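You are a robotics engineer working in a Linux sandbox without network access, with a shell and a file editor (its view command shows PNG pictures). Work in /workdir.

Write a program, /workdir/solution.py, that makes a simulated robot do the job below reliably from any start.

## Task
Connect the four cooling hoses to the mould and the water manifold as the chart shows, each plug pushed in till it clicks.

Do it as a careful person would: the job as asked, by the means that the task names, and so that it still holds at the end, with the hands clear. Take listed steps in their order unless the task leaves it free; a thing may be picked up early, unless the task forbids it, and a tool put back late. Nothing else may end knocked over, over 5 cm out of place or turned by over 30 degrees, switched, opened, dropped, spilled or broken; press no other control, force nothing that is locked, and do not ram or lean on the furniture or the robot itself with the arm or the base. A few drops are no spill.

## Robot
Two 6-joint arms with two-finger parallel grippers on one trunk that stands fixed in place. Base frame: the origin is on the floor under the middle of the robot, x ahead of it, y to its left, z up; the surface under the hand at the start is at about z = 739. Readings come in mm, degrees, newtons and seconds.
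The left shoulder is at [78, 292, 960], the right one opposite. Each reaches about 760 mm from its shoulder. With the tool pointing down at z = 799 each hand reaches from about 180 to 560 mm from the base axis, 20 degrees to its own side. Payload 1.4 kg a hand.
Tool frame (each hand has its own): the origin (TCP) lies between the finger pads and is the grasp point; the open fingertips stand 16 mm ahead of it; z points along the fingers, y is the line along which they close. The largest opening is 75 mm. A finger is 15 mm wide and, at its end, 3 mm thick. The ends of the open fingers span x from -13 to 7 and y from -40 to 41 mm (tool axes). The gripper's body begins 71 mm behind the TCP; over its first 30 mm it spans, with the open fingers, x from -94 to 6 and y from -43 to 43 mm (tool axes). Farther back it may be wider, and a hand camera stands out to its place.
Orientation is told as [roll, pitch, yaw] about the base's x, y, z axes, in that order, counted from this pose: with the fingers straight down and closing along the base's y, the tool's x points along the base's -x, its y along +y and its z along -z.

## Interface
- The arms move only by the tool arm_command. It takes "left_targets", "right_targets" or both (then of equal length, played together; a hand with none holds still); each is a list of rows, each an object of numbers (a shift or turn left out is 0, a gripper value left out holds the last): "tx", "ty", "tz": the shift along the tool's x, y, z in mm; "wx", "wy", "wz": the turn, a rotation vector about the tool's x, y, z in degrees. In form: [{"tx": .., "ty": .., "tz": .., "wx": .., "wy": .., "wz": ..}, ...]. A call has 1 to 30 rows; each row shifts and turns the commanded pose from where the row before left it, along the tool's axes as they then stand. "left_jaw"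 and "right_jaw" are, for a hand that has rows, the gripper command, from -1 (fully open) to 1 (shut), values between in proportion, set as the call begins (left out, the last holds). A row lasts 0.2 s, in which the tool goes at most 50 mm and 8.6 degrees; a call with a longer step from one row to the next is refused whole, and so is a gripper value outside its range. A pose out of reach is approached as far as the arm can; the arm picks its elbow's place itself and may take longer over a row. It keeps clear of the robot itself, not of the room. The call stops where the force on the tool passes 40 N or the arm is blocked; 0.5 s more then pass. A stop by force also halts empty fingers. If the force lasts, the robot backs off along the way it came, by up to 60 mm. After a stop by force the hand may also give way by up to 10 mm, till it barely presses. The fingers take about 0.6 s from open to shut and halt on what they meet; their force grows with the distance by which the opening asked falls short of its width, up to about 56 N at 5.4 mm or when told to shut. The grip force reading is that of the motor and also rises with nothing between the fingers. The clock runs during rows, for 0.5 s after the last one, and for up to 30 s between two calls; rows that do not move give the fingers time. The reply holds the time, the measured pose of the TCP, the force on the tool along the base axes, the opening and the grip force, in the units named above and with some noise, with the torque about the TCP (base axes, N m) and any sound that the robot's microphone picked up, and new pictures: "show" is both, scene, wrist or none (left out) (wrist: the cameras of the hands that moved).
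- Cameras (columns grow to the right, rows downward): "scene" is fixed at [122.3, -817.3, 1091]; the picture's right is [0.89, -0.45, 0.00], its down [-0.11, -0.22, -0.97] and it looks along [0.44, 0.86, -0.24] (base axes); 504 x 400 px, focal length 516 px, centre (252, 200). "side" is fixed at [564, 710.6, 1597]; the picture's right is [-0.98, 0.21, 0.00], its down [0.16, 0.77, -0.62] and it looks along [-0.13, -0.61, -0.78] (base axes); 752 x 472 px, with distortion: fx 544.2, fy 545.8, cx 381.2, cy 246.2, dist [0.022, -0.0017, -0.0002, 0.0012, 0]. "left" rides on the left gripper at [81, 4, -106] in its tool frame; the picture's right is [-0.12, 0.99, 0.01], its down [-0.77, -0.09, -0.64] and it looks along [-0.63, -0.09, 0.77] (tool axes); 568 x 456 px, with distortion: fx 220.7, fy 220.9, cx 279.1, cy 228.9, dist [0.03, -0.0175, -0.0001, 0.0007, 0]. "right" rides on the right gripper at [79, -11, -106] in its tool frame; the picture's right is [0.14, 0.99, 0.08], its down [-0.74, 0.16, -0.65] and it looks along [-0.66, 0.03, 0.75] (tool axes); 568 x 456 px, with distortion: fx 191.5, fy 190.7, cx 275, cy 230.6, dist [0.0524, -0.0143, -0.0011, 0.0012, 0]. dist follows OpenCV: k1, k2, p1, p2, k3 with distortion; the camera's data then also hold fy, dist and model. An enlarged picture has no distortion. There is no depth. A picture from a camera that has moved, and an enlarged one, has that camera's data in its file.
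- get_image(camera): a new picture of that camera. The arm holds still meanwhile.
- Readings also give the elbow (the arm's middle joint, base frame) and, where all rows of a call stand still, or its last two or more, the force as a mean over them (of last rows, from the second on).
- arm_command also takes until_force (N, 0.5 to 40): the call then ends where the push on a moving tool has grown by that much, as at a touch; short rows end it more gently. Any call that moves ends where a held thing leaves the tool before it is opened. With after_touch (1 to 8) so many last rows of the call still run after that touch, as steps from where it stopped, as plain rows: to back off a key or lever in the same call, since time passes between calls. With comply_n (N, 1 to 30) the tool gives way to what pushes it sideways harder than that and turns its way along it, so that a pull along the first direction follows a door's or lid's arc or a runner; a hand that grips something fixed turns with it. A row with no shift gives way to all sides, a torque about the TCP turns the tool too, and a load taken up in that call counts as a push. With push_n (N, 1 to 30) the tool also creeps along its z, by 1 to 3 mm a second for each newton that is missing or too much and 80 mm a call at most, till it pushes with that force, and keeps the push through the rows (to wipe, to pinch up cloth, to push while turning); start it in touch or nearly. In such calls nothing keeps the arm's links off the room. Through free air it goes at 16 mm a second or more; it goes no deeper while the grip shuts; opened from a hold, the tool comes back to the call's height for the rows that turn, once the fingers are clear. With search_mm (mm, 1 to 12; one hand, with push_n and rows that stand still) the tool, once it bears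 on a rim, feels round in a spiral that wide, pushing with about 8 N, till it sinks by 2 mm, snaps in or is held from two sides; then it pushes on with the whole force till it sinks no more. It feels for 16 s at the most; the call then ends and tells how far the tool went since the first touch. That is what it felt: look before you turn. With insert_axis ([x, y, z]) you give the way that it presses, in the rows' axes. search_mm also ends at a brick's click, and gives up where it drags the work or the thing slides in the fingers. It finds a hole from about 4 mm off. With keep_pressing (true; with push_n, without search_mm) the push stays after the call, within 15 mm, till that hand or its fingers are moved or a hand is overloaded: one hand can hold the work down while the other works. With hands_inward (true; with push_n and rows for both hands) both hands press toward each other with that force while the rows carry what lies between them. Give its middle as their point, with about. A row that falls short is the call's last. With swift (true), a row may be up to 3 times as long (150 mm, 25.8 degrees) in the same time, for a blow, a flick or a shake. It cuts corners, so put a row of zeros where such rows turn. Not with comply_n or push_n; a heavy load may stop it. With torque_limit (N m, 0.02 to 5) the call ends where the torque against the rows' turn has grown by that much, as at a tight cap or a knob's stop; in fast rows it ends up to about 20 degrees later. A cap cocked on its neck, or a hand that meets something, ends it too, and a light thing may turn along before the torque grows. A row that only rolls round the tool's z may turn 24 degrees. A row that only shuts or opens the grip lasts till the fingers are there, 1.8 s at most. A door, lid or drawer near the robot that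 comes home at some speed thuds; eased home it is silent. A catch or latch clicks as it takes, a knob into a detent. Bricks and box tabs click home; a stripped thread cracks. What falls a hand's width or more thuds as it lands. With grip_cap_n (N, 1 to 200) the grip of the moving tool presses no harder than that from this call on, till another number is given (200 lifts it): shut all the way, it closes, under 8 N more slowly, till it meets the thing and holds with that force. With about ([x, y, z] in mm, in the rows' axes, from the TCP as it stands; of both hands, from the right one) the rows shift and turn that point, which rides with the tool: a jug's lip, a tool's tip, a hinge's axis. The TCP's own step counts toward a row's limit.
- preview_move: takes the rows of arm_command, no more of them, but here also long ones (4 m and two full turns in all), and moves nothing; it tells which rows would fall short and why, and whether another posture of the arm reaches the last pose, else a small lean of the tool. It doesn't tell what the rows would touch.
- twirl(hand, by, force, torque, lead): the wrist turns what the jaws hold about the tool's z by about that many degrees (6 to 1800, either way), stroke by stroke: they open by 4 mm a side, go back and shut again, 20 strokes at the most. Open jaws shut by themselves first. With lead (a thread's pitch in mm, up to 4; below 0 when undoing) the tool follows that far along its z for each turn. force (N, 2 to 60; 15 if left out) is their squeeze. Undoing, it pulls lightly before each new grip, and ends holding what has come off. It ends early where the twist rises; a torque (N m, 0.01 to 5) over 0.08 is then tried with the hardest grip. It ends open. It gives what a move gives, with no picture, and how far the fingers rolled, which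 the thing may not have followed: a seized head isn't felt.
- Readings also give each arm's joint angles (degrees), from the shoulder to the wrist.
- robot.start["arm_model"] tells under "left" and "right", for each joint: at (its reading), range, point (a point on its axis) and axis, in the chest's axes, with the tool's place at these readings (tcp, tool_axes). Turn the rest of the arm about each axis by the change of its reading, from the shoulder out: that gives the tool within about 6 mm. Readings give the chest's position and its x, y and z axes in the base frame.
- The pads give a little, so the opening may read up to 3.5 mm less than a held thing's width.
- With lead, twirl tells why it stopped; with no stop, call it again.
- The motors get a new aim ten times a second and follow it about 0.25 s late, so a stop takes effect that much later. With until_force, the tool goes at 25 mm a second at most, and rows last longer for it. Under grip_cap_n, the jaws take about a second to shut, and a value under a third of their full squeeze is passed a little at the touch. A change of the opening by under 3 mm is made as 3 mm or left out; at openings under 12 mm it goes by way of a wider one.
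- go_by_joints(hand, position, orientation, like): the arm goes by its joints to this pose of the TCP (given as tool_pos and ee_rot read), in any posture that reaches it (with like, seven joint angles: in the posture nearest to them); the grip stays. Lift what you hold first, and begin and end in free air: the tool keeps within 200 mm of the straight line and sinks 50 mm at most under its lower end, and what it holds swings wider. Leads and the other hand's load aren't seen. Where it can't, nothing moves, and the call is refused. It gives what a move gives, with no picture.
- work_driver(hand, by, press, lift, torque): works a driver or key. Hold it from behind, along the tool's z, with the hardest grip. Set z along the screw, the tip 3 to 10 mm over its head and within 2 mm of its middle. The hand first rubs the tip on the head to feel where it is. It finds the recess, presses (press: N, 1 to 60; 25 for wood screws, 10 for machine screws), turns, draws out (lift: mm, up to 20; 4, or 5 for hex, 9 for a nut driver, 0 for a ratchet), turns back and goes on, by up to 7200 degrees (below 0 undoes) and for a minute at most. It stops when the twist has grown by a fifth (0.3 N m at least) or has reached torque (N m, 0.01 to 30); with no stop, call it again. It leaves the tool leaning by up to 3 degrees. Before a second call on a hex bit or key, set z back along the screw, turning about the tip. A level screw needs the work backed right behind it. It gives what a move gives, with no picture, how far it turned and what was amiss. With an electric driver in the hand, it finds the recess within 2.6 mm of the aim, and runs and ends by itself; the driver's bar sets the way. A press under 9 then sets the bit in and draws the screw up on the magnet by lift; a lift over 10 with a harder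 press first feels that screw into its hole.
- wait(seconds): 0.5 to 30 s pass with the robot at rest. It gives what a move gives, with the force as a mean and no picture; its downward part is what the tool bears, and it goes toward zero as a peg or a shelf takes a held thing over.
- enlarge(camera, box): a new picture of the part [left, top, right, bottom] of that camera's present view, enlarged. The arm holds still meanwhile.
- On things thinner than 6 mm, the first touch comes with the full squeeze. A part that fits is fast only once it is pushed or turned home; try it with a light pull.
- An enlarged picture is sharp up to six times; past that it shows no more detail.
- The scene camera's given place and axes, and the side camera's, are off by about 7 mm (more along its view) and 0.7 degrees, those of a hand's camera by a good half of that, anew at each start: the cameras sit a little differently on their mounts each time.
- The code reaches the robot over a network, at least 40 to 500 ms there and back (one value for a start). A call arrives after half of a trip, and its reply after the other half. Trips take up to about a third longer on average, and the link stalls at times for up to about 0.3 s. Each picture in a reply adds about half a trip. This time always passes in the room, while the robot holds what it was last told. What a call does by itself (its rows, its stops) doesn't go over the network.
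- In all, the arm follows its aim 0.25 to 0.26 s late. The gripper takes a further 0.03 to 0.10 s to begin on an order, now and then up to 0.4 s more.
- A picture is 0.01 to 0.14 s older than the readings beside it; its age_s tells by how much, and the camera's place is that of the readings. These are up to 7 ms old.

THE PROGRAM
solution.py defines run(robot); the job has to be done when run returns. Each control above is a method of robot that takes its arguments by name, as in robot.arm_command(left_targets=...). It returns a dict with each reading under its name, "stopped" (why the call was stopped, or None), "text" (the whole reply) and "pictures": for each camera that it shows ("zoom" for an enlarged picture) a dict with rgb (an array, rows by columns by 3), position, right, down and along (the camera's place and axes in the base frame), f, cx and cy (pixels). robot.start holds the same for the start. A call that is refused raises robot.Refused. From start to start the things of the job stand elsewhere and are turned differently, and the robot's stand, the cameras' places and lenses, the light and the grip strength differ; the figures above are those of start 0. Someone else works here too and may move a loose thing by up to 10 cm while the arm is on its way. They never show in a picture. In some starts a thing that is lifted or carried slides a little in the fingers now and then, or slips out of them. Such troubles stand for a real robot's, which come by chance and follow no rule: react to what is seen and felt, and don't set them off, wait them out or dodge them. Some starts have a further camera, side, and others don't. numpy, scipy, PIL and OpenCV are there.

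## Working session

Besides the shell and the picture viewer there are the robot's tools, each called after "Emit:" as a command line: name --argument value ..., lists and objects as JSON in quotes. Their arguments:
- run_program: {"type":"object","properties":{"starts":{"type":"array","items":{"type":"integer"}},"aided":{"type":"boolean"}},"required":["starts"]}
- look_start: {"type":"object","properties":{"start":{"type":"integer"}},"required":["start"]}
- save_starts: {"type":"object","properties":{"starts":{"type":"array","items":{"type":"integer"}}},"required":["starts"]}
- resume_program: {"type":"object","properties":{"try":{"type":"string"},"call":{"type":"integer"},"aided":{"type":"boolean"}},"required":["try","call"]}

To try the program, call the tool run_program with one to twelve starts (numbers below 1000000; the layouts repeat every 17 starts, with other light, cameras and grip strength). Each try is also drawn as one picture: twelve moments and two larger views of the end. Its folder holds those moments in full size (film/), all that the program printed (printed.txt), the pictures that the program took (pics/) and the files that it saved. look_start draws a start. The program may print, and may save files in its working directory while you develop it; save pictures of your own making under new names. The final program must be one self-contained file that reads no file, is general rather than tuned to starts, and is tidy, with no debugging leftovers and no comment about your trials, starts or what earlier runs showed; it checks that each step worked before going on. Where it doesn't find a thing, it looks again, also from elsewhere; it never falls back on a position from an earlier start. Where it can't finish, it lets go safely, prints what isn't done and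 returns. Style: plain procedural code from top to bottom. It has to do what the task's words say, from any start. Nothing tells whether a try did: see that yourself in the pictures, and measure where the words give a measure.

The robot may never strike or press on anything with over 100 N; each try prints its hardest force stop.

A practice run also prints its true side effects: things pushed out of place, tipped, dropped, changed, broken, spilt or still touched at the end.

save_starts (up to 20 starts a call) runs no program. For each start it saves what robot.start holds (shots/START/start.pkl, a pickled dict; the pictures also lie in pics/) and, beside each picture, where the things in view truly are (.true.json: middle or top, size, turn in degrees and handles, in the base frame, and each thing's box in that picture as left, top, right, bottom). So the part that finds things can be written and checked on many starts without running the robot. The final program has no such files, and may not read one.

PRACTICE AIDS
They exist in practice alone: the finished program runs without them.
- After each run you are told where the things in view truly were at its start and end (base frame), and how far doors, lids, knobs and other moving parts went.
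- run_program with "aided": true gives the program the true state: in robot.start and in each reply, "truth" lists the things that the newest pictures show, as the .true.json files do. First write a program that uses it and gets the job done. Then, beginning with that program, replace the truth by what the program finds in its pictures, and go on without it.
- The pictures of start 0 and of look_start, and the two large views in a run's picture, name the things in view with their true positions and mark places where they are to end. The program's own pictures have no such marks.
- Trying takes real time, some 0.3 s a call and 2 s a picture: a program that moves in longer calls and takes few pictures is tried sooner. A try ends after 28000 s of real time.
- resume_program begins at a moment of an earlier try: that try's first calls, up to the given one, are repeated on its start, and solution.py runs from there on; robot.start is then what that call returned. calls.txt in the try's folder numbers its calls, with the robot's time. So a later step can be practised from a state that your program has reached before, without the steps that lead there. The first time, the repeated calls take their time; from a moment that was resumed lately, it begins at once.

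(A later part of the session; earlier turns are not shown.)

```bash
cd /workdir && cat src/g_act.py
```

```text
# ---------------------------------------------------------------- handling the plugs

def at_height(rig, position, height):
    return np.r_[position[:2], rig["origin"][2] + height]


def holding(bot, rig, hand):
    return abs(bot["reply"][hand + "_width"] - GRIP_WIDTH * rig["size"]) < 2


def park(bot, hand):
    move(bot, hand, [mirrored(hand, *PARKED)])


def let_go(bot, rig, hand):
    """Open the fingers a little and take the hand up and away."""
    position, tool = tool_pose(bot, hand)
    move(bot, hand, [(position, tool)], opening=np.clip(bot["reply"][hand + "_width"] + 6, 26, 75), rest=3)
    away = unit(UP - tool[:, 2])
    move(bot, hand, [(position + 30 * away, tool)], step=10)
    move(bot, hand, [(at_height(rig, position + 30 * (away - tool[:, 2]), 180), tool)], step=20)


def look_closely(bot, rig, step):
    """Look at the step's plug from above and from behind, and mend the step by that.  False if it is no longer there."""
    plug, hand, size = step["plug"], step["hand"], rig["size"]

    def adopt(seen):
        grasp = best_grasp(bot, rig, hand, seen, True)[1] if step["ready"] else None
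        step.update(plug=seen, ready=grasp is not None, grasp=grasp or best_grasp(bot, rig, hand, seen, False)[1])
        return step["grasp"] is not None

    facing = attitude(heading(plug["axis"]) + step["grasp"]["yaw"], 12)
    move(bot, hand, [(at_height(rig, middle_of(plug), 150), facing)], opening=45, rest=3)
    above = look_at(bot, hand, middle_of(plug), 65)
    near = [other for other in loose_plugs(rig, above)
            if other["colour"] == plug["colour"] and np.linalg.norm(middle_of(other) - middle_of(plug)) < 50]
    dbg("  above", above["n"], [(in_rig(rig, p["tip"]), p["scores"]) for p in near] or None)  #D
    if not near or not adopt(near[0]):
        return False
    plug = step["plug"]
    position, tool, upward = grasp_pose(rig, plug, step["grasp"])
    hover = position + 62 * upward
    if not move(bot, hand, [(at_height(rig, hover, 140), tool), (hover, tool)], 25, step["grasp"]["opening"], rest=3):
        return False
    behind = look_at(bot, hand, middle_of(plug), 50)
    nearer = plug["tip"] + np.arange(-12, 70, 1.5)[:, None] * unit(above["eye"] - middle_of(plug))
    guess = dict(plug, tip=nearer[contrast(behind, plug["colour"], nearer, plug["axis"], size, 2.2).mean(axis=1).argmax()])
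    plug = fit_plug([above, behind], guess, size, lying(rig))
    dbg("  behind", behind["n"], in_rig(rig, plug["tip"]), np.degrees(plug["axis"][2]), *plug["scores"], list(step["grasp"].values()) if min(plug["scores"]) > 0.25 else None)  #D
    return min(plug["scores"]) > 0.25 and adopt(plug)


def close_on(bot, hand, position, tool, upward, opening, pressing=0):
    """Bring the open fingers down to a pose and shut them.  True if they hold something."""
    lead = None
    if move(bot, hand, [(position + 57 * upward, tool)], 20, opening):
        lead = creep(bot, hand, (position, tool), FINGERTIP, -upward, (47, 38, 30, 23), 1.3)
    if lead is None or not move(bot, hand, [(position + lead - pressing * upward, tool)], step=4):
        return False
    down = (tool_pose(bot, hand)[0] - position) @ tool  #D
    n = look_at(bot, hand, position, 50)["n"]  #D
    drive(bot, {hand: []}, opening=0, rest=6)
    dbg("  shut", n, down, (tool_pose(bot, hand)[0] - position) @ tool, bot["reply"][hand + "_width"])  #D
    return bot["reply"][hand + "_width"] > 4


def pick(bot, rig, step):
    """Take the step's plug from the table.  A loose hose that is only just held is not taken to its port."""
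    if not look_closely(bot, rig, step):
        return False
    hand, (position, tool, upward) = step["hand"], grasp_pose(rig, step["plug"], step["grasp"])
    picked = close_on(bot, hand, position, tool, upward, step["grasp"]["opening"], pressing=4)
    shallow = (tool_pose(bot, hand)[0] - position) @ upward > 8
    step["ready"] = step["ready"] and holding(bot, rig, hand) and not (shallow and step["anchor"] is None)
    return picked


def lift_hose(bot, rig, step):
    """Grip the hose that hangs from the step's anchor and hold its end out toward the other hand.

    Returns about where its plug then is and which way that should point, or None.
    """
    hand, anchor, side = step["hand"], step["anchor"], SIDE[step["hand"]]
    for out, yaw in ((110, 80), (160, 65)):
        poses = {eye: (at_height(rig, anchor + rig["axes"] @ [-out, SIDE[eye] * 150, 0], 200),
                       attitude(rig["yaw"] - SIDE[eye] * yaw, 42)) for eye in HANDS}
        drive(bot, {eye: path_through(bot, eye, [poses[eye]]) for eye in HANDS}, opening=56, rest=4)
        span = [anchor, at_height(rig, anchor - 190 * rig["axes"][:, 0], 10)]
        line = trace_hose(rig, [look_at(bot, eye, span, 70) for eye in HANDS], step["other"])
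        grip = hose_grip(bot, rig, hand, line)
        dbg("  hose", len(_D["views"]) - 2, len(line), grip and (in_rig(rig, grip["position"]), *list(grip.values())[2:]))  #D
        if grip is not None:
            break
    else:
        return None
    park(bot, HANDS[hand == "left"])
    position, tool = grip["position"], grip["tool"]
    bent = anchor + turn([0, 0, side * grip["skew"] * 0.4]) @ (position - anchor)
    if not (move(bot, hand, [(at_height(rig, position, 170), tool), (position + 45 * UP, tool)], 25)
            and move(bot, hand, [(position, tool), (bent, tool)], step=8)):
        return None
    dbg("  astride", look_at(bot, hand, position, 60)["n"], (tool_pose(bot, hand)[0] - bent) @ tool)  #D
    drive(bot, {hand: []}, opening=0, rest=6)
    dbg("  gripped", bot["reply"][hand + "_width"])  #D
    chord, rise = 0.88 * grip["length"], min((at_height(rig, anchor, 110) - anchor)[2], 0.5 * grip["length"])
    out = anchor + plug_axes(rig["yaw"] - side * 143, np.degrees(np.arcsin(rise / chord)))[:, 0] * chord
    axes = plug_axes(rig["yaw"] - side * 108, 25)
    route = [(bent + 15 * UP + 8 * unit(anchor - bent), tool), (out, axes @ attitude(0, grip["lean"]))]
    if not move(bot, hand, route, step=10, rest=2) or bot["reply"][hand + "_width"] < 4:
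        return None
    axis = plug_axes(rig["yaw"] - side * 108, 10)[:, 0]
    return {"tip": out + (SHORT_HOSE - grip["length"]) * axis, "axis": axis}


def find_held_end(bot, rig, helper, colour, wanted):
    """Look with the helping hand for the plug that the other holds out by its hose."""
    views = []
    for yaw in (25, -45):
        tool = attitude(heading(-wanted["axis"]) - SIDE[helper] * yaw, 35)
        move(bot, helper, [(middle_of(wanted) + 60 * wanted["axis"] + 95 * UP, tool)], opening=70, rest=3)
        views.append(look_at(bot, helper, middle_of(wanted), 95))
    plug = plug_in_air(rig, views, colour, wanted)
    dbg("  air", views[0]["n"], plug and (in_rig(rig, plug["tip"]), (plug["tip"] - wanted["tip"]) @ axes_along(wanted["axis"]), np.degrees(plug["axis"] @ axes_along(wanted["axis"]))[1:], plug["scores"]))  #D
    return plug


def offer_plug(bot, rig, step, wanted):
    """Turn the held hose till both hands can get at its plug.  Returns the helper's grasp pose, or None."""
    hand, helper = step["hand"], HANDS[step["hand"] == "left"]
    for _ in range(3):
        plug = step["plug"] = find_held_end(bot, rig, helper, rig["seated"][step["other"]], wanted)
        if plug is None:
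            return None
        offered = grasp_in_air(bot, rig, helper, plug, FROM_THE_FRONT)
        if offered is not None and grasp_in_air(bot, rig, hand, plug, FROM_BEHIND) is not None:
            return offered
        position, tool = tool_pose(bot, hand)
        turns = [turn(share * np.degrees(np.cross(plug["axis"], wanted["axis"]))) for share in (1, 0.75, 0.5, 0.25, 0)]
        mend = next((mend for mend in turns if in_free_air(bot, rig, hand, (position + 8 * UP, mend @ tool))), turns[-1])
        move(bot, hand, [(position + 8 * UP, mend @ tool)], step=10)
        wanted = dict(wanted, tip=position + mend @ (plug["tip"] - position))
    return None


def fetch_end(bot, rig, step):
    """Get hold of the plug that hangs over the table's edge: lift its hose, pass it to the other hand and take it back."""
    hand, helper, wanted = step["hand"], HANDS[step["hand"] == "left"], lift_hose(bot, rig, step)
    offered = None if wanted is None else offer_plug(bot, rig, step, wanted)
    if offered is None:
        return False
    picked = close_on(bot, helper, *offered, FROM_THE_FRONT["opening"])
    if picked:
        snap(bot, "offered")  #D
        drive(bot, {hand: []}, opening=FROM_BEHIND["opening"], rest=5)
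        position, tool, upward = grasp_in_air(bot, rig, hand, step["plug"], FROM_BEHIND)
        picked = close_on(bot, hand, position + tool_pose(bot, helper)[0] - offered[0], tool, upward, FROM_BEHIND["opening"])
    let_go(bot, rig, helper)
    park(bot, helper)
    return picked


def route_to(bot, rig, step, goal):
    """The poses by which a held plug goes over the other hoses to above its goal.

    A loose hose is drawn along straight and turned last.  A short one is too stiff to be turned on the table, where
    it would sweep the others off: it is lifted clear, and its far end comes to hang over the table's edge.
    A hose with one end seated, at its anchor, is never stretched.
    """
    hand, anchor = step["hand"], step["anchor"]
    position, tool = tool_pose(bot, hand)
    swing = turn_vector(goal[1] @ tool.T)
    swept = in_rig(rig, np.array([position, position - 220 * tool[:, 2], goal[0], goal[0] - 220 * goal[1][:, 2]]))[:, 1]
    hurdles = [in_rig(rig, rig["ports"][port]) for port in rig["seated"]]
    height = max([55, in_rig(rig, goal[0])[2] + 10]
                 + [up + 50 for _, left, up in hurdles if swept.min() - 40 < left < swept.max() + 40])
    if step["short"] and anchor is None and abs(swing[2]) > 45:
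        height = 290
    reach = np.inf if anchor is None else max(np.linalg.norm(position - anchor), np.linalg.norm(goal[0] - anchor), 170)

    def aloft(point):
        local = in_rig(rig, point)
        point = from_rig(rig, [np.clip(local[0], -150, -78), local[1], height])
        if anchor is not None:
            level = at_height(rig, anchor, height)
            spare = np.sqrt(reach ** 2 - (level[2] - anchor[2]) ** 2)
            point = level + (point - level) * min(spare / np.linalg.norm(point - level), 1)
        return point

    start, end = (aloft(position), tool), (aloft(goal[0]), goal[1])
    way = end[0] - start[0]
    if anchor is None and way @ step["plug"]["axis"] > 70:
        bends = [(end[0] - 50 * unit(way), turn(share * swing) @ tool) for share in np.linspace(0, 1, 9)]
        return [start] + [bend for bend in bends if leeway(bot, hand, bend) > 3][:1] + [end]
    return [start, end]


def carry(bot, rig, step, goal):
    """Take a held plug to a pose.  False if it was lost on the way."""
    hand, route = step["hand"], route_to(bot, rig, step, goal)
    position, tool = tool_pose(bot, hand)
    legs = [([(position + 25 * unit(UP - tool[:, 1] * tool[2, 1]), tool)], 10), (route, 18), ([goal], 14)]
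    return all(move(bot, hand, poses, pace, rest=1) and bot["reply"][hand + "_width"] > 4 for poses, pace in legs)


def watch_from(bot, rig, hand, port, bearing):
    """Bring the free hand to where its camera sees a port from the side."""
    yaw = rig["yaw"] - SIDE[hand] * bearing
    for distance in range(150, 400, 15):
        position = at_height(rig, rig["ports"][port] - 35 * rig["axes"][:, 0] - distance * turn([0, 0, yaw])[:, 0], 140)
        if joint_room(joints_for(bot, hand, position, attitude(yaw, 54))) > 8:
            break
    move(bot, hand, [(position + 40 * UP, attitude(yaw, 54)), (position, attitude(yaw, 54))], opening=70, rest=3)


def measure_hold(bot, rig, hand, port, held, colour):
    """See with both cameras how the plug lies in the fingers before its port.  None if it can't be made out."""
    watcher = HANDS[hand == "left"]
    for bearing in (55, 40, 68):
        watch_from(bot, rig, watcher, port, bearing)
        position, tool = tool_pose(bot, hand)
        plug = {"colour": colour, "tip": position + tool @ held["tip"], "axis": tool @ held["axis"]}
        scene = [rig["ports"][port], plug["tip"] - 56 * plug["axis"]]
        side, own = look_at(bot, watcher, scene, 25), look_at(bot, hand, scene, 20)
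        align_to_port(rig, side, port)
        drift = align_to_port(rig, own, port)
        own["trusted"] = OUTLINE[:, :1] > 51
        position, tool = own["tool"][0] - drift, own["tool"][1]

        def between_fingers(plug):
            return [(plug["tip"] - 36 * plug["axis"] - position) @ tool[:, 1] / 0.3, plug["axis"] @ tool[:, 1] / 0.03]

        guesses = [(middle_of(plug) + tool @ [x, 0, z], tool @ turn([0, pitch, 0]) @ held["axis"])
                   for x in range(-14, 15, 2) for z in range(-12, 13, 2) for pitch in range(-24, 25, 4)]
        middles, axes = np.transpose(guesses, (1, 0, 2))
        best = contrast(side, colour, middles + 27 * axes, axes, rig["size"], 2).mean(axis=1).argmax()
        plug = fit_plug([side, own], dict(plug, tip=middles[best] + 27 * axes[best], axis=axes[best]), rig["size"],
                        between_fingers)
        note(("hold", side["n"]), plug)  #D
        dbg("  hold", side["n"], plug["scores"][0], (plug["tip"] - position) @ tool @ attitude(0, HOLD_LEAN).T, np.degrees(plug["axis"] @ tool @ attitude(0, HOLD_LEAN).T)[1:])  #D
        if plug["scores"][0] > 0.35:
            return {"tip": tool.T @ (plug["tip"] - position - drift), "axis": tool.T @ plug["axis"]}
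    return None


def fits_at_port(bot, rig, hand, port, held):
    """Whether a plug held so is held firmly and can go home without the hand meeting the mould or the table."""
    position, tool = port_pose(rig, port, held, [SEAT_DEPTH * rig["size"], 0, 0])
    points = hand_points(bot, hand, (position, tool), GRIP_WIDTH)
    dbg("  fits", clearance(dict(rig, seated={}), points).min(), clearance(rig, points).min())  #D
    return (clearance(dict(rig, seated={}), points).min() > 0.5 and in_rig(rig, points)[:, 2].min() > 10
            and joint_room(joints_for(bot, hand, position, tool)) > 2)


def push_home(bot, rig, hand, port, held, aim):
    """Enter the port and push harder and harder, straight through the plug, till it clicks."""
    mouth, inward = port_pose(rig, port, held, [0, *aim]), rig["axes"][:, 0]
    torques = joint_torques(hand, joints_for(bot, hand, *mouth), inward, rig["ports"][port])
    lead = creep(bot, hand, mouth, held["tip"], inward, (28, 21, 15, 11, 8, 5.5, 3.5), 0.8)
    if lead is None:
        return False
    look_at(bot, HANDS[hand == "left"], rig["ports"][port] - 20 * inward, 45)  #D

    def press(depths, forces):
        path = [joints_for(bot, hand, mouth[0] + lead + depth * inward, mouth[1]) + force * torques / STIFFNESS
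                for depth, force in np.broadcast(depths, forces)]
        return drive(bot, {hand: np.clip(path, JOINT_MIN, JOINT_MAX)})

    def tip_at(force):
        position, tool = tool_pose(bot, hand, -force * torques)
        return (position + tool @ held["tip"] - rig["ports"][port]) @ rig["axes"]

    going, clicked, force = press(np.arange(-1, 5), 0), False, 0
    dbg("  entered", aim, tip_at(0), lead)  #D
    while going and not clicked and force < 33:
        force += 3
        going = press(np.clip(tip_at(0)[0], 4, 20), [force - 1.5, force, force])
        clicked = any(sound in bot["reply"]["text"] for sound in ("snap", "click"))
        tip, felt = tip_at(force), np.linalg.norm(bot["reply"][hand + "_contact_force"])
        dbg("  push", force, tip, felt)  #D
        missed = (force >= 12 and tip[0] < 2.5) or np.linalg.norm(tip[1:]) > 12
        going = going and holding(bot, rig, hand) and felt < 35.5 and not missed
    if not bot["reply"]["stopped"]:
        press(np.clip(tip_at(force)[0], 0, 20), np.linspace(force, 0, 8))
    dbg("  eased", tip_at(0), clicked, force)  #D
    if not clicked:
        press(np.linspace(tip_at(0)[0], -20, 8), 0)
    return clicked


def plug_in(bot, rig, step):
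    """Carry the held plug to its port and push it in.  True once it has clicked."""
    hand, port, colour, held = step["hand"], step["port"], step["plug"]["colour"], usual_hold(rig)
    showing = [-35, 0.45 * (bot["mount"][hand][0][1] + bot["errors"][hand][10]), -8]
    if not carry(bot, rig, step, port_pose(rig, port, held, showing)):
        return False
    snap(bot, "show " + port)  #D
    for aim in ((0, 0.5), (0, 2), (2, 0), (-2, 0)):
        move(bot, hand, [port_pose(rig, port, held, showing)], step=10)
        held = measure_hold(bot, rig, hand, port, held, colour) if holding(bot, rig, hand) else None
        if held is None or not fits_at_port(bot, rig, hand, port, held):
            return False
        if push_home(bot, rig, hand, port, held, aim):
            return True
    return False
```

```bash
cd /workdir && cat src/z_run.py devtail.py build.py
```

```text
# ---------------------------------------------------------------- the job

def get_bearings(bot):
    """Look round from many stances, measure the arms' errors, and find the rig."""
    stations, rig = [], None
    for shift in ((0, 0, 0, 0, 0), (-30, 30, 15, -8, -4)):
        for stance in STANCES:
            move_both(bot, np.add(stance, shift), opening=0, rest=3)
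            stations += [[look(bot, hand, WIDE), look(bot, hand, NARROW)] for hand in HANDS]
        tips = {hand: fingertip_ray([narrow for _, narrow in stations if narrow["hand"] == hand]) for hand in HANDS}
        miss = calibrate(bot, stations, {hand: ray for hand, ray in tips.items() if ray is not None})
        rig = find_rig([place_view(bot, view) for views in stations for view in views])
        dbg("calibrated", miss, bot["errors"], rig)  #D
        note("errors", bot["errors"]); note("rig", rig)  #D
        if rig is not None and miss < 1:
            break
    return rig


def get_circuit(bot, rig):
    """Read the chart that stands behind the manifold, till two pictures agree."""
    readings = []
    for stance, margin in itertools.product((STANCES[-1], (420, 250, 1100, -10, 60), (330, 120, 1050, 0, 65)), (170, 300)):
        move_both(bot, stance, rest=2)
        for hand in HANDS:
            circuit = read_chart(look_at(bot, hand, from_rig(rig, [[280, MANIFOLD + left, 170] for left in (-90, 90)]), margin))
            if circuit is not None and circuit in readings:
                return circuit
            readings.append(circuit)
    return None


def survey(bot, rig, variant):
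    """Pictures of the whole table from above, each variant from another place."""
    ahead, aside, yaw = ((-150, 200, 0), (-100, 300, 0), (-190, 130, 0), (-80, 150, -25), (-200, 350, 20))[variant % 5]
    paths = {}
    for hand in HANDS:
        left = in_rig(rig, np.array([400, SIDE[hand] * aside, 0]))[1]
        paths[hand] = path_through(bot, hand, [(from_rig(rig, [ahead, left, 260]), attitude(SIDE[hand] * yaw, 0))])
    drive(bot, paths, opening=0, rest=3)
    return [look_at(bot, hand, np.array([[x, SIDE[hand] * y, rig["origin"][2]] for x in (220, 620) for y in strip]))
            for hand in HANDS for strip in ((-100, 350), (230, 680))]


def seated_gap(bot, rig, port):
    """How far a port's plug is seen to stand out from home, from where the hands are; None if it isn't seen."""
    axis = rig["axes"][:, 0]
    home = {"colour": rig["seated"][port], "tip": rig["ports"][port] + SEAT_DEPTH * rig["size"] * axis, "axis": axis}

    def in_line(plug):
        return np.r_[np.cross(plug["tip"] - home["tip"], axis) / 1.5, np.cross(plug["axis"], axis) / 0.05]

    fits = [fit_plug([look_at(bot, hand, middle_of(home), 50)], home, rig["size"], in_line) for hand in HANDS]
    dbg("  seated", port, [(round(float(f["scores"][0]), 2), round(float((home["tip"] - f["tip"]) @ axis), 1)) for f in fits])  #D
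    best = max(fits, key=lambda fit: fit["scores"][0])
    return (home["tip"] - best["tip"]) @ axis if best["scores"][0] > 0.3 else None


def put_back(bot, rig, views, step):
    """Take a held plug to where it can be let go: a free place on the table, or out where a begun short hose hangs."""
    if step["short"] and step["anchor"] is not None:
        side = SIDE[step["hand"]]
        position = at_height(rig, step["anchor"] + rig["axes"] @ [-165, -side * 135, 0], 110)
        pose = position, attitude(rig["yaw"] - side * 120, HOLD_LEAN)
        move(bot, step["hand"], route_to(bot, rig, step, pose) + [pose], step=15)
    else:
        carry(bot, rig, step, laying_pose(bot, rig, views, step))


def do_step(bot, rig, views, step):
    """Pick a plug up and put it into its port or, failing that, in a better place.  True if it went in."""
    hand, other = step["hand"], HANDS[step["hand"] == "left"]
    if step["plug"] is None:
        picked = fetch_end(bot, rig, step)
    else:
        park(bot, other)
        picked = pick(bot, rig, step)
    seated = picked and step["ready"] and plug_in(bot, rig, step)
    park(bot, other)
    if seated:
        rig["seated"][step["port"]] = step["plug"]["colour"]
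    elif picked and bot["reply"][hand + "_width"] > 4:
        put_back(bot, rig, views, step)
    let_go(bot, rig, hand)
    snap(bot, "after " + step["port"])  #D
    dbg("STEP", "-", step["port"], hand, "fetch" if "grasp" not in step else "ready" if step["ready"] else "lay", bool(seated or picked and not step["ready"]))  #D
    return seated


def connect_hoses(bot, rig, circuit):
    setbacks, variant = [], 0
    for _ in range(20):
        views = survey(bot, rig, variant)
        plugs = distinct([plug for view in views for plug in loose_plugs(rig, view)])
        dbg("SURVEY", views[0]["n"], "call", _D["calls"], [(p["colour"][0], *in_rig(rig, middle_of(p)).round().astype(int).tolist(), round(heading(p["axis"])), round(100 * p["scores"][0])) for p in plugs])  #D
        if len(rig["seated"]) == len(PORTS):
            for port in rig["seated"]:
                seated_gap(bot, rig, port)
            return
        if bot["reply"]["time_s"] > _LIMIT or len(setbacks) > _SETBACKS: return  #D
        step = choose_step(bot, rig, circuit, plugs, setbacks)
        if step is None:
            variant += 1
        elif not do_step(bot, rig, views, dict(step)):
            setbacks.append(step)


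def run(robot):
    bot = wake(robot)
    rig = get_bearings(bot)
    circuit = get_circuit(bot, rig)
    dbg(circuit)  #D
    connect_hoses(bot, rig, circuit)
    move_both(bot, PARKED)
    print("Connected:", rig["seated"])


import pickle as _pk, time as _tm, traceback as _tb
np.set_printoptions(precision=1, suppress=True, linewidth=220)
_D = {"views": [], "trace": [], "f": None, "t0": _tm.time(), "truth": None, "notes": {}}
_LIMIT, _SETBACKS = 1400, 6
def dbg(*a):
    print(*[round(float(x), 2) if isinstance(x, (float, np.floating)) else x for x in a], file=_D["f"], flush=True)
def note(k, v): _D["notes"][k] = v
def trace(bot, paths):
    o = bot["reply"]
    extra = [l for l in o["text"].split("\n") if not l.startswith(("left_", "right_", "chest", "time_s", "left joints", "right joints", "stops so", "hardest press"))]
    _D["trace"].append(({h: bot["command"][h] for h in paths}, {k: v for k, v in o.items() if k not in ("pictures", "truth")}))
    if extra: dbg("   !! t", o["time_s"], "call", _D["calls"], extra)
def keep(bot, view):
    view["n"] = len(_D["views"]); view["truth"] = _D["truth"]; view["t"] = bot["reply"]["time_s"]; view["call"] = _D["calls"]
    _D["views"].append({k: v for k, v in view.items() if k != "rgb"})
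def snap(bot, label):
    p = bot["robot"].get_image(camera="scene")["pictures"]["scene"]
    _D["snaps"] = _D.get("snaps", 0) + 1
    cv2.imwrite("s%02d_%s.jpg" % (_D["snaps"], label.replace(" ", "_")), np.asarray(p["rgb"], np.uint8)[..., ::-1])
class _Spy:
    def __init__(s, r): s.r = r; s.start = r.start; s.Refused = r.Refused; _D["calls"] = 0
    def __getattr__(s, n):
        def f(**k):
            _D["calls"] += 1
            o = getattr(s.r, n)(**k); _D["truth"] = o.get("truth")
            return o
        return f
_run = run
def run(robot):
    _D["f"] = open("log.txt", "w")
    try: _run(_Spy(robot))
    except Exception:
        dbg(_tb.format_exc()); print("CRASH")
    finally:
        dbg("real time", _tm.time() - _D["t0"], "cpu", _tm.process_time(), "calls", _D["calls"])
        _pk.dump({"views": _D["views"], "trace": _D["trace"], "start": _D.get("start", robot.start), "notes": _D["notes"]}, open("log.pkl", "wb"))
import glob,sys
src=''.join(open(f).read() for f in sorted(glob.glob('/workdir/src/*.py')))
open('/workdir/sol.py','w').write(src+open('/workdir/devtail.py').read())
if 'final' in sys.argv: open('/workdir/solution.py','w').write(''.join(l for l in src.splitlines(True) if not l.rstrip().endswith('#D')))
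elif 'lib' not in sys.argv: open('/workdir/solution.py','w').write(open('/workdir/sol.py').read())
```

```bash
cd /workdir && cat src/d_rig.py src/e_plug.py
```

```text
# ---------------------------------------------------------------- the mould, the manifold and the chart

def brassiness(rgb):
    red, green, blue = np.moveaxis(rgb.astype(np.float32), -1, 0)
    return (np.minimum(red, green) - blue) / (green + blue + 20)


def ring_pixels(view):
    """Middles of the brass rings in a picture."""
    brass, found = cv2.GaussianBlur(brassiness(view["rgb"]), (0, 0), 0.7), []
    for level in (0.2, 0.15, 0.25, 0.1):
        outlines, family = cv2.findContours((brass > level).astype(np.uint8), cv2.RETR_CCOMP, cv2.CHAIN_APPROX_NONE)
        for i, outline in enumerate(outlines):
            if family[0, i, 3] < 0 or cv2.contourArea(outline) < 6:
                continue
            hole, whole = cv2.moments(outline), cv2.moments(outlines[family[0, i, 3]])
            inner, outer = (np.array([m["m10"], m["m01"]]) / m["m00"] for m in (hole, whole))
            if (1.5 < whole["m00"] / hole["m00"] < 5 and np.linalg.norm(inner - outer) < 0.1 * whole["m00"] ** 0.5
                    and all(np.linalg.norm(inner - other) > 4 for other in found)):
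                found.append((inner + outer) / 2)
    return found


def meeting_point(eyes, rays):
    across = np.eye(3) - rays[:, :, None] * rays[:, None, :]
    return np.linalg.solve(across.sum(axis=0), np.einsum("nij,nj->i", across, eyes))


def ring_points(views):
    """Places at which three or more rays to brass rings meet."""
    lines = np.array([[view["eye"], ray] for view in views
                      for ray in bearings(view, ring_pixels(view)) @ view["axes"].T]).reshape(-1, 2, 3)
    eyes, rays, bundles, points = lines[:, 0], lines[:, 1], [], []
    for i in range(len(lines)):
        normals = np.cross(rays[i], rays[:i])
        sines = np.linalg.norm(normals, axis=1)
        for j in np.flatnonzero((sines > 0.2) & (np.abs(np.sum(normals * (eyes[:i] - eyes[i]), axis=1)) < sines)):
            point = meeting_point(eyes[[i, j]], rays[[i, j]])
            if 350 < point[0] < 800 and 740 < point[2] < 860:
                bundles.append(np.linalg.norm(np.cross(point - eyes, rays), axis=1) < 2.5)
    while bundles and max(map(np.sum, bundles)) >= 3:
        best = max(bundles, key=np.sum)
        if np.ptp(rays[best], axis=0).max() > 0.1:
            points.append(meeting_point(eyes[best], rays[best]))
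        bundles = [bundle & ~best for bundle in bundles]
    return np.array(points)


def find_rig(views):
    """Fit the pattern of the ports to the rings seen, or None.  The rig's x points into the mould's face."""
    points = ring_points(views)
    pattern = np.array([[0, left, up] for left, up in PORTS.values()], float)
    manifold = np.outer(np.arange(8) >= 6, [0, MANIFOLD, 0])
    for (first, second), start in itertools.product(itertools.permutations(points, 2), (0, 1)):
        size, yaw = np.linalg.norm(first - second) / 160, heading(first - second) - 90
        shape = size * pattern + manifold
        gaps = np.linalg.norm((first + (shape - shape[start]) @ turn([0, 0, yaw]).T)[:, None] - points, axis=2)
        seen = gaps.min(axis=1) < 8
        if 0.85 < size < 1.15 and abs(yaw) < 45 and seen.sum() >= 6:
            rings = points[gaps.argmin(axis=1)]

            def ports_at(fit):
                return fit[:3] + (fit[4] * pattern + manifold) @ turn([0, 0, fit[3]]).T

            fit = least_squares(lambda fit: (ports_at(fit) - rings)[seen].ravel(), np.r_[first, yaw, size]).x
            return {"origin": fit[:3], "yaw": fit[3], "axes": turn([0, 0, fit[3]]), "size": fit[4], "seated": {},
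                    "ports": dict(zip(PORTS, np.where(seen[:, None], rings, ports_at(fit))))}
    return None


def chart_map(view):
    """The homography from the chart's drawing to the picture, found from its eight brown dots, or None."""
    brass = cv2.GaussianBlur(brassiness(view["rgb"]), (0, 0), 1.0)
    for width, level in itertools.product((7, 5, 3), (0.22, 0.16, 0.29, 0.36)):
        blobs = cv2.morphologyEx((brass > level).astype(np.uint8), cv2.MORPH_OPEN, np.ones((width, width), np.uint8))
        _, _, boxes, middles = cv2.connectedComponentsWithStats(blobs)
        dots = middles[(boxes[:, 2:4].max(axis=1) < 45) & (boxes[:, 4] > 0.55 * boxes[:, 2] * boxes[:, 3])][:30]
        for corners in itertools.permutations(dots, 3):
            guess = cv2.getAffineTransform(CHART_DOTS[[0, 3, 4]], np.float32(corners))
            scale = np.sqrt(max(np.linalg.det(guess[:, :2]), 0))
            gaps = np.linalg.norm(cv2.transform(CHART_DOTS[:, None], guess) - dots, axis=2)
            if gaps[:6].min(axis=1).max() >= 25 * scale or len(set(gaps[:6].argmin(axis=1))) < 6:
                continue
            mapping = cv2.findHomography(CHART_DOTS[:6], dots[gaps[:6].argmin(axis=1)])[0]
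            if mapping is None:
                continue
            gaps = np.linalg.norm(cv2.perspectiveTransform(CHART_DOTS[:, None], mapping) - dots, axis=2)
            if gaps.min(axis=1).max() < 35 * scale and len(set(gaps.argmin(axis=1))) == 8:
                back, fits = cv2.findHomography(dots[gaps.argmin(axis=1)], CHART_DOTS, cv2.RANSAC, 6.0)
                if back is not None and fits.all():
                    return np.linalg.pinv(back)
    return None


def read_chart(view):
    """The two ports for each hose, by the colour of the line that leaves each dot.  None if unreadable."""
    mapping = chart_map(view)
    if mapping is None:
        return None
    angles = np.radians(np.arange(0, 360, 5))
    spokes = np.arange(15, 20)[:, None, None] * np.c_[np.cos(angles), np.sin(angles)]
    rings = np.array([sample(view["rgb"], cv2.perspectiveTransform(dot + spokes, mapping)).mean(axis=0)
                      for dot in CHART_DOTS])
    rings = np.float32(rings / np.median(rings[:6], axis=(0, 1)))
    circuit = {colour: [] for colour in HUES}
    for port, ring, hues in zip(PORTS, rings, cv2.cvtColor(rings, cv2.COLOR_RGB2HSV)[..., 0]):
        hue = hues[np.ptp(ring, axis=1).argmax()]
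        circuit[min(HUES, key=lambda colour: abs(wrap(hue - HUES[colour][0])))].append(port)
    return circuit if all(len(ports) == 2 for ports in circuit.values()) else None


def in_rig(rig, points):
    return (points - rig["origin"]) @ rig["axes"]


def from_rig(rig, points):
    return rig["origin"] + np.asarray(points, float) @ rig["axes"].T


def anchor_at(rig, port):
    """Where the hose leaves the plug that sits in a port."""
    return rig["ports"][port] - 44 * rig["axes"][:, 0]


def box_gap(points, low, high):
    """Distance of each point from a box; below zero inside."""
    outside = np.maximum(low - points, points - high)
    return np.linalg.norm(np.maximum(outside, 0), axis=-1) + np.minimum(outside.max(axis=-1), 0)


def clearance(rig, points):
    """Distance of each point from the mould, the manifold and the plugs in them."""
    local = in_rig(rig, points)
    gaps = [box_gap(local - [0, left, 0], *rig["size"] * np.array(corners)) for left, *corners in BLOCKS]
    for port in rig["seated"]:
        offset = local - in_rig(rig, rig["ports"][port])
        gaps.append(np.linalg.norm(offset - np.clip(offset, [-38, 0, 0], 0), axis=-1) - PLUG_RADIUS)
    return np.min(gaps, axis=0)


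def on_bench(rig, points, margin):
    """Whether points lie over the free part of the table, by a margin inside its edges."""
    inside = box_gap(in_rig(rig, points)[..., :2], BENCH[0][:2], BENCH[1][:2]) < -margin
    return inside & (clearance(rig, points) > max(margin, 1))


def align_to_port(rig, view, port):
    """Shift a view's camera by what it misses the port's brass ring, if that shows clearly."""
    left, up = np.meshgrid(np.arange(-90, 91) / 5, np.arange(-90, 91) / 5)
    offsets = np.dstack([0 * left, left, up]) @ rig["axes"].T
    patch = sample(np.clip(brassiness(view["rgb"]), 0, 0.3), project(view, rig["ports"][port] + offsets))
    ring = np.clip(2.2 - np.abs(np.hypot(left, up) / rig["size"] - 7.5), 0, 1)[35:-35, 35:-35]
    _, score, _, (column, row) = cv2.minMaxLoc(cv2.matchTemplate(patch, ring.astype(np.float32), cv2.TM_CCOEFF_NORMED))
    dbg("  port", view["n"], score, offsets[row + 55, column + 55] @ rig["axes"])  #D
    if score > 0.65:
        view["eye"] = view["eye"] - offsets[row + 55, column + 55]
    return offsets[row + 55, column + 55] * (score > 0.65)


# ---------------------------------------------------------------- seeing the hoses and plugs

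def colour_maps(view):
    """How much of each hose colour each pixel has.  Brass counts as yellow."""
    if "maps" not in view:
        rgb = cv2.GaussianBlur(view["rgb"].astype(np.float32), (0, 0), 0.7) + 4
        pixels = rgb[::4, ::4].reshape(-1, 3)
        grey = pixels[(np.ptp(pixels, axis=1) < 0.27 * pixels.max(axis=1)) & (pixels.min(axis=1) > 55)]
        cast = np.median(grey / grey.mean(axis=1, keepdims=True), axis=0) if len(grey) > 200 else np.float32(1)
        hue, saturation, _ = cv2.split(cv2.cvtColor(rgb / cast, cv2.COLOR_RGB2HSV))
        strength = np.clip((saturation - 0.2) / 0.3, 0, 1)
        view["maps"] = {colour: strength * (np.abs(wrap(hue - middle)) < width) for colour, (middle, width) in HUES.items()}
    return view["maps"]


def any_colour(view):
    return sum(colour_maps(view).values())


def outline(view, tips, axes, size):
    """Points on the outlines of plugs as a camera sees them, and the outward directions there."""
    tips, axes = np.reshape(tips, (-1, 1, 3)), np.reshape(axes, (-1, 1, 3))
    middles = tips - size * OUTLINE[:, :1] * axes
    sight = unit(middles - view["eye"])
    side = unit(np.cross(axes, sight))
    along, round_rim = np.cross(sight, side), np.cross(axes, side)
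    tilt = np.sum(along * round_rim, axis=-1, keepdims=True)
    cosine, sine = np.cos(np.radians(OUTLINE[:, 2:])), np.sin(np.radians(OUTLINE[:, 2:]))
    points = middles + size * OUTLINE[:, 1:2] * (cosine * side + sine * np.sign(tilt) * round_rim)
    return points, unit(cosine * (np.abs(tilt) + 1e-6) * side + sine * along)


def shades(view, colour, points):
    """How much the points near outlines show of what belongs there: the hose's colour or brass."""
    maps, pixels = colour_maps(view), project(view, points)
    return np.where(ON_SLEEVE, sample(maps[colour], pixels), sample(maps["yellow"], pixels))


def contrast(view, colour, tips, axes, size, band=1.5):
    """For each outline point, from -1 to 1, how well the picture bears out a plug's edge there."""
    points, outward = outline(view, tips, axes, size)
    return shades(view, colour, points - band * outward) - shades(view, colour, points + band * outward)


def find_edges(view, plug, size, reach):
    """The edges within reach of a plug's outline, as normals of planes through the camera, scaled by their trust."""
    points, outward = outline(view, plug["tip"], plug["axis"], size)
    steps = np.arange(-reach - 1, reach + 1.01, 0.2)[:, None]
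    profile = shades(view, plug["colour"], points + steps[..., None] * outward)
    drop = np.maximum(profile[:-10] - profile[10:], 0)
    middle = steps[5:-5]
    peak = middle[(drop * (1 - 0.3 * np.abs(middle) / reach)).argmax(axis=0), 0]
    near = drop ** 2 * (np.abs(middle - peak) < 1.5) + 1e-9
    edges = points[0] + outward[0] * ((near * middle).sum(axis=0) / near.sum(axis=0))[:, None]
    sight = unit(edges - view["eye"])
    normals = unit(outward[0] - sight * np.sum(sight * outward[0], axis=1, keepdims=True))
    return normals * np.clip(2.5 * drop.max(axis=0) - 0.6, 0, 1)[:, None] * view.get("trusted", 1)


def fit_plug(views, plug, size, expectation):
    """Move a plug till its outline lies on the edges in the pictures.  expectation gives further residuals."""
    def posed(x):
        return dict(plug, tip=x[:3], axis=unit(x[3:6]))

    def misses(x, planes):
        gaps = [np.sum((outline(view, x[:3], unit(x[3:6]), size)[0][0] - view["eye"]) * normals, axis=1)
                + blur * np.linalg.norm(normals, axis=1) for view, normals, blur in zip(views, planes, x[6:])]
        return np.r_[np.tanh(np.concatenate(gaps) / (0.5 * reach)), np.linalg.norm(x[3:6]) - 30, x[6:] / 0.3,
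                     expectation(posed(x))]

    x = np.r_[plug["tip"], 30 * plug["axis"], np.zeros(len(views))]
    for reach in (5, 4, 3, 2, 2):
        planes = [find_edges(view, posed(x), size, reach) for view in views]
        x = least_squares(misses, x, args=(planes,), method="lm", max_nfev=25).x
    scores = [contrast(view, plug["colour"], x[:3], unit(x[3:6]), size).mean() for view in views]
    return dict(posed(x), scores=scores)


def on_table(rig, view, pixels, height):
    rays = bearings(view, pixels) @ view["axes"].T
    return view["eye"] + rays * (rig["origin"][2] + height - view["eye"][2]) / np.minimum(rays[:, 2:], -0.01)


def lying(rig):
    """The expectation for a loose plug: most likely flat on the table."""
    def expectation(plug):
        height = middle_of(plug)[2] - rig["origin"][2] - PLUG_RADIUS * rig["size"]
        return [np.arcsinh(height / 2), min(height + 2, 0), plug["axis"][2] / 0.15]
    return expectation


def middle_of(plug):
    return plug["tip"] - 27 * plug["axis"]


def near_to(guess):
    """The expectation for a plug in the air: about where it was seen before."""
    return lambda plug: np.r_[(middle_of(plug) - middle_of(guess)) / 6, (plug["axis"] - guess["axis"]) / 0.06]


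def brass_patches(view):
    """How many pixels each pixel lies inside a patch of brass, and the pixels at which that is greatest."""
    brass = colour_maps(view)["yellow"]
    patches = ndimage.binary_fill_holes(brass > 0.3) & (cv2.blur(brass, (9, 9)) > 0.1)
    thickness = cv2.distanceTransform(patches.astype(np.uint8), cv2.DIST_L2, 5)
    return thickness, np.argwhere((thickness > 2) & (thickness == ndimage.maximum_filter(thickness, 5)))[:, ::-1]


def loose_plugs(rig, view):
    """The plugs that lie loose in a picture: thick brass patches that have a plug's outline."""
    thickness, pixels = brass_patches(view)
    spots = on_table(rig, view, pixels, PLUG_RADIUS)
    radii = thickness[pixels[:, 1], pixels[:, 0]] * ((spots - view["eye"]) @ view["axes"][:, 2]) / view["f"]
    turns = [(turn([0, 0, yaw]), [ahead, aside, 0]) for yaw in range(0, 360, 8)
             for ahead in range(18, 37, 3) for aside in (-3, 0, 3)]
    shifts, axes = np.array([[frame @ shift, frame[:, 0]] for frame, shift in turns]).transpose(1, 0, 2)
    tried, plugs = [], []
    for i in np.argsort(-radii):
        spot = spots[i]
        sight = np.linspace(spot, view["eye"], 80)
        if (radii[i] < 6 or any(np.linalg.norm(spot - other) < 12 for other in tried) or not on_bench(rig, spot, 0)
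                or clearance(rig, sight).min() < 1):
            continue
        tried.append(spot)
        scores = np.array([contrast(view, colour, spot + shifts, axes, rig["size"], 2.2).mean(axis=1) for colour in HUES])
        colour, best = np.unravel_index(scores.argmax(), scores.shape)
        opposite = np.where(axes @ axes[best] < 0, scores[colour], -1).argmax()
        fits = [fit_plug([view], {"colour": list(HUES)[colour], "tip": spot + shifts[k], "axis": axes[k]},
                         rig["size"], lying(rig)) for k in (best, opposite) if scores[colour, k] > 0.3]
        plugs += [dict(plug, view=view) for plug in fits if plug["scores"][0] > 0.47]
    return distinct(plugs)


def plug_in_air(rig, views, colour, expected):
    """The plug of a colour that two pictures show in the air, roughly where it is expected, or None."""
    size, ((first, pixels), (second, _)) = rig["size"], map(brass_patches, views)
    axes = np.array([axes_along(expected["axis"]) @ plug_axes(yaw, pitch)[:, 0]
                     for pitch in range(-70, 71, 10) for yaw in range(-80, 81, 10)] * 4)
    shifts = axes * np.repeat([20, 25, 30, 35], len(axes) // 4)[:, None]
    tried, plugs = [], []
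    for ray in bearings(views[0], pixels) @ views[0]["axes"].T:
        spots = views[0]["eye"] + np.arange(100, 500, 2)[:, None] * ray
        radii = np.array([sample(thickness, project(view, spots[None]))[0] * ((spots - view["eye"]) @ view["axes"][:, 2])
                          / view["f"] for view, thickness in zip(views, (first, second))])
        near = np.linalg.norm(spots - middle_of(expected), axis=1) < 100
        radii = radii.mean(axis=0) * (near & (radii.min(axis=0) > 4) & (radii.max(axis=0) < 13))
        spot = spots[radii.argmax()]
        if radii.max() < 5.5 or any(np.linalg.norm(spot - other) < 10 for other in tried):
            continue
        tried.append(spot)
        best = sum(contrast(view, colour, spot + shifts, axes, size, 3).mean(axis=1) for view in views).argmax()
        guess = {"colour": colour, "tip": spot + shifts[best], "axis": axes[best]}
        plugs.append(fit_plug(views, guess, size, near_to(guess)))
    return max((plug for plug in plugs if min(plug["scores"]) > 0.4), key=lambda plug: sum(plug["scores"]), default=None)


def trace_hose(rig, views, port):
    """Points 8 mm apart along the hose that leaves a port, as far as both pictures show it."""
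    line, direction, seen = [anchor_at(rig, port)], -rig["axes"][:, 0], 0
    maps = [cv2.GaussianBlur(colour_maps(view)[rig["seated"][port]], (0, 0), 3.5 * view["f"] / np.linalg.norm(view["eye"] - line[0]))
            for view in views]
    steps = np.mgrid[8:9, -7:7:29j, -7:7:29j].reshape(3, -1).T
    while len(line) < min(seen + 6, 28):
        ahead = line[-1] + 8 * unit(steps) @ axes_along(direction).T
        shown = np.array([sample(blurred, project(view, ahead[None]))[0] for blurred, view in zip(maps, views)])
        best = np.argmax(shown.sum(axis=0) + 0.4 * unit(steps)[:, 0])
        direction = unit(12 * direction + ahead[best] - line[-1])
        line.append(ahead[best])
        seen = len(line) if shown[:, best].min() > 0.3 else seen
    return np.array(line[:seen])


def distinct(plugs):
    """The best of each group of sightings of one plug."""
    kept = []
    for plug in sorted(plugs, key=lambda plug: -plug["scores"][0]):
        if all(np.linalg.norm((middle_of(plug) - middle_of(other))[:2]) > (30 if plug["colour"] == other["colour"] else 14)
               for other in kept):
            kept.append(plug)
    return kept
```

```bash
cd /workdir && cat st.py seg.sh hist.py dv.py c5.py ed.py res.py; python3 st.py 018
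```

```text
import sys,glob,re
for r in sys.argv[1:]:
  for d in sorted(glob.glob(f'runs/{r}_start*'),key=lambda d:int(d.split('start')[1])):
    out=[];cur=''
    for l in open(d+'/log.txt'):
        w=l.split()
        if not w: continue
        if w[0]=='SURVEY': cur=f'@{w[1]}:'
        elif w[0] in('above','behind','hose','air') and w[-1]=='None': cur+=w[0][:2].upper()
        elif w[0]=='shut': cur+='' if abs(float(w[-1])-16.7)<1.8 else f'w{float(w[-1]):.0f}'
        elif w[0]=='eased': cur+='.' if 'True' in l else 'x'
        elif w[0]=='!!' and 'snap' not in l: cur+='(thud)' if 'thud' in l else '(stop)' if 'stopped' in l else '(reach)' if 'reach' in l else '(!)'
        elif w[0]=='STEP': out.append(f"{w[2][0]}{w[3][0]}{'' if w[4]=='ready' else '~'+w[4]}{cur}{'' if w[5]=='True' else 'FAIL'}");cur=''
        elif w[0]=='Traceback': out.append('CRASH')
        elif w[0]=='real': out.append(f'[{float(w[2]):.0f}s]')
    print(d[5:],re.sub(r'(\(reach\))+','(reach)',' '.join(out)))
seg () { awk -v n="$2" '$1=="SURVEY"{p=($2==n)} p' runs/${1/./_start}/log.txt | tr -d "'," | grep -vE "${3:-creep|push|  port|heard: snap.$}" | sed 's/np.float32//g;s/array//g;s/hand: //;s/  */ /g;s/\(\.[0-9][0-9]\)[0-9]*/\1/g' | cut -c1-${W:-230}; }
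from ortho import *
ims=[];lab=[]
for a in sys.argv[2:]:
    run,_,idx=a.partition('=');run=run.replace('.','_start')
    bot,V,L=load(run);rig=L['notes']['rig']
    S=[int(l.split()[1]) for l in open(f'runs/{run}/log.txt') if l.startswith('SURVEY')]
    for n in ([S[i] for i in eval(f'np.r_[{idx}]') if i<len(S)] if idx else S):
        ims.append(ortho(rig,V[n:n+4],0.42,(-280,40),(-520,400),12));lab.append(f'{a.split("=")[0]} @{n}')
cv2.imwrite('view/a.png',mont(ims,int(sys.argv[1]),None,lab))
import sol,pickle,types,sys,time,os,cv2,numpy as np
from sol import *
from mont import mont
def up(v,im=None):
    im=v['rgb'][...,::-1] if im is None else im
    return np.ascontiguousarray(im[::-1,::-1])
sol._D['f']=sys.stdout
import glob
class Lazy(dict):
    def __missing__(s,k):
        if k!='rgb': raise KeyError(k)
        return np.ascontiguousarray(cv2.imread(s['file'])[...,::-1])
def load(k,cal=True):
    L=pickle.load(open(f'data/{k}.pkl' if isinstance(k,int) else f'runs/{k}/log.pkl','rb'))
    bot=wake(types.SimpleNamespace(start=L['start']))
    if 'errors' in L['notes']: bot['errors']=L['notes']['errors']
    elif cal and os.path.exists(f'data/e{k}.pkl'): bot['errors']=pickle.load(open(f'data/e{k}.pkl','rb'))
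    V=[place_view(bot,Lazy(v)) for v in L['views']]
    if not isinstance(k,int):
        for v,f in zip(V,sorted(glob.glob(f'runs/{k}/pics/*_zoom.png'),key=lambda f:int(os.path.basename(f).split('_')[0]))): v['file']=f
    return bot,V,L
def truth_plugs(T):
    out=[]
    for t in T or []:
        if 'plug' in t['name']: out.append((t['name'].split()[0],np.array(t['centre'],float)))
    return out
def draw(v,p,size,im=None,crop=42,W=150):
    c=project(v,middle_of(p));r=crop*v['f']/((middle_of(p)-v['eye'])@v['axes'][:,2]);z=W/2/r
    im=cv2.warpAffine(v['rgb'][...,::-1],np.float32([[z,0,W/2-z*c[0]],[0,z,W/2-z*c[1]]]),(W,W),flags=cv2.INTER_CUBIC)
    for u in project(v,outline(v,p['tip'],p['axis'],size)[0][0]): cv2.circle(im,tuple((((u-c)*z+W/2)*16).astype(int)),10,(255,0,255),-1,16,4)
    return up(v,im)
from dv import *
C={'yellow':['2','6'],'green':['5','3'],'red':['4','RETURN'],'blue':['1','FLOW']}
for k in eval(sys.argv[1]):
    bot,V,L=load(k);rig=pickle.load(open(f'data/r{k}.pkl','rb'));t=time.time()
    P=distinct([p for v in V[40:44] for p in loose_plugs(rig,v)]);t1=time.time()
    print(k,len(P),end=' ')
    st=choose_step(bot,rig,C,P,[]);t2=time.time()
    if not st['ready']: print('    from',in_rig(rig,middle_of(st['plug'])),end='');laying_pose(bot,rig,V[40:44],st)
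print(t1-t,t2-t1)
import re
def sub(f,a,b,cnt=1):
    f='/workdir/src/'+f+'.py'
    s=open(f).read(); assert a in s,(f,a); open(f,'w').write(s.replace(a,b,cnt))
def func(f,name,new):
    f='/workdir/src/'+f+'.py'
    s=open(f).read()
    m=re.search(r'^def '+name+r'\(.*?(?=\n\n\n|\n*\Z)',s,re.S|re.M); assert m,name
    new=new.strip('\n')
    open(f,'w').write(s[:m.start()-(0 if new else 3)]+new+s[m.end():])
# usage: python3 res.py 014_start0 "{'2':'yellow'}" body.py   -> solution.py that resumes with that try's calibration
import sys,pickle,base64,subprocess,numpy as np
subprocess.run(['python3','build.py'])
L=pickle.load(open(f'runs/{sys.argv[1]}/log.pkl','rb'))
st={k:v for k,v in L['start'].items() if k not in('pictures','truth')}
st['pictures']={h:dict({k:v for k,v in L['start']['pictures'][h].items() if k!='rgb'},shape=L['start']['pictures'][h]['rgb'].shape) for h in('left','right')}
blob=base64.b64encode(pickle.dumps((st,L['notes']['errors'],dict(L['notes']['rig'],seated={})))).decode()
body=''.join('    '+l for l in open(sys.argv[3])) if len(sys.argv)>3 else '    connect_hoses(bot, rig, circuit)\n'
open('solution.py','a').write(f'''
import base64 as _b64, types as _ty
def _run(robot):
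    st, errors, rig = _pk.loads(_b64.b64decode({blob!r}))
    for p in st["pictures"].values(): p["rgb"] = np.zeros(p["shape"], np.uint8)
    bot = wake(_ty.SimpleNamespace(start=st))
    bot.update(robot=robot, reply=robot.start, errors=errors)
    note("errors", errors); note("rig", rig); _D["start"] = st
    zero = [dict(tx=0.0)]
    bot["reply"] = robot.arm_command(left_targets=zero, right_targets=zero)
    for hand in HANDS: bot["command"][hand] = _CMD[hand]
    rig["seated"] = {sys.argv[2]}
    circuit = {{"green": ["5", "3"], "yellow": ["2", "6"], "red": ["4", "RETURN"], "blue": ["1", "FLOW"]}}
{body}
''')
# commanded poses at the call
import os
call=int(os.environ['CALL']); t=None
for l in open(f'runs/{sys.argv[1]}/calls.txt'):
    pass
lines=open(f'runs/{sys.argv[1]}/calls.txt').read().split('\n')
import re
n=sum(1 for l in lines if re.match(r'\s*(\d+)',l) and int(re.match(r'\s*(\d+)',l)[1])<=call and 'arm_command' in l)
cmd={}
for c,o in L['trace'][:n]: cmd.update(c)
print('time at that call',L['trace'][n-1][1]['time_s'])
open('solution.py','a').write('_CMD = _pk.loads(_b64.b64decode(%r))\n'%base64.b64encode(pickle.dumps(cmd)).decode())
018_start0 2l@50:. 6l~fetch@60:. 3r@76:. 5r~fetch@86:. 1l~lay@100: Fl@107:. Rl~lay@117:ABFAIL Rr~lay@122: Rr@129:. 4l@139:. 1l@149:. [969s]
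018_start2 5l~lay@50:ABFAIL 5r~lay@55: 2l~lay@62: 2l@69:. 6l~fetch@79:FAIL 6l~fetch@86:FAIL 6l@93:ABFAIL 6r~lay@98:w0FAIL [497s]
018_start3 2l@50:. 6l~fetch@60:. 3l~lay@74: 3l@81:. 5r~fetch@91:. Fl@107:. 4l~lay@117: Rl~lay@124:w0FAIL Rr~lay@131:(reach)FAIL Rl~lay@136:(reach) Rr@143:(reach)AB(reach)FAIL Rl~lay@148:ABFAIL [832s]
018_start4 2l@52:. 6l~fetch@62:. 3r@76:. 5r~fetch@86:. 1l~lay@100: Fr@107:. Rr~lay@117: 4l~lay@124: Rr@131:. 4l@141:. 1l@151:. [1049s]
018_start5 2l@50:. 6l~fetch@60:. 3r~lay@74: 3r~lay@81: 3r~lay@88:w0FAIL 3r@95:. 5r~fetch@105:. 4l~lay@123: Fr~lay@130: Fr~lay@137: Fl~lay@144:ABFAIL [866s]
018_start6 1l~lay@52: 2l@59:. 6r~fetch@69:. 3r@83:. 5r~fetch@93:(reach)(thud)FAIL 5r~fetch@102:x(stop)xx. Fr~lay@127: Fr@134:. Rr@144:. 4r@154:. 1r@164:(stop)x. [1245s]
018_start8 2l@51:. 6l~fetch@61:. 1l~lay@75: 5r~lay@82: 5l~lay@89:FAIL 5r~lay@94: 5l~lay@101:w0FAIL 5r~lay@108: 5l~lay@115: [701s]
018_start15 1l~lay@50: Fl~lay@57: 2l~lay@64:(stop)FAIL 2l@70:. 6l~fetch@80:. 3l@94:. 5r~fetch@104:x(thud)FAIL 5r@126:. Fr@136:. Rr~lay@146: 4l@153:. Rl~lay@163:ABFAIL Rr~lay@168: [1125s]
```

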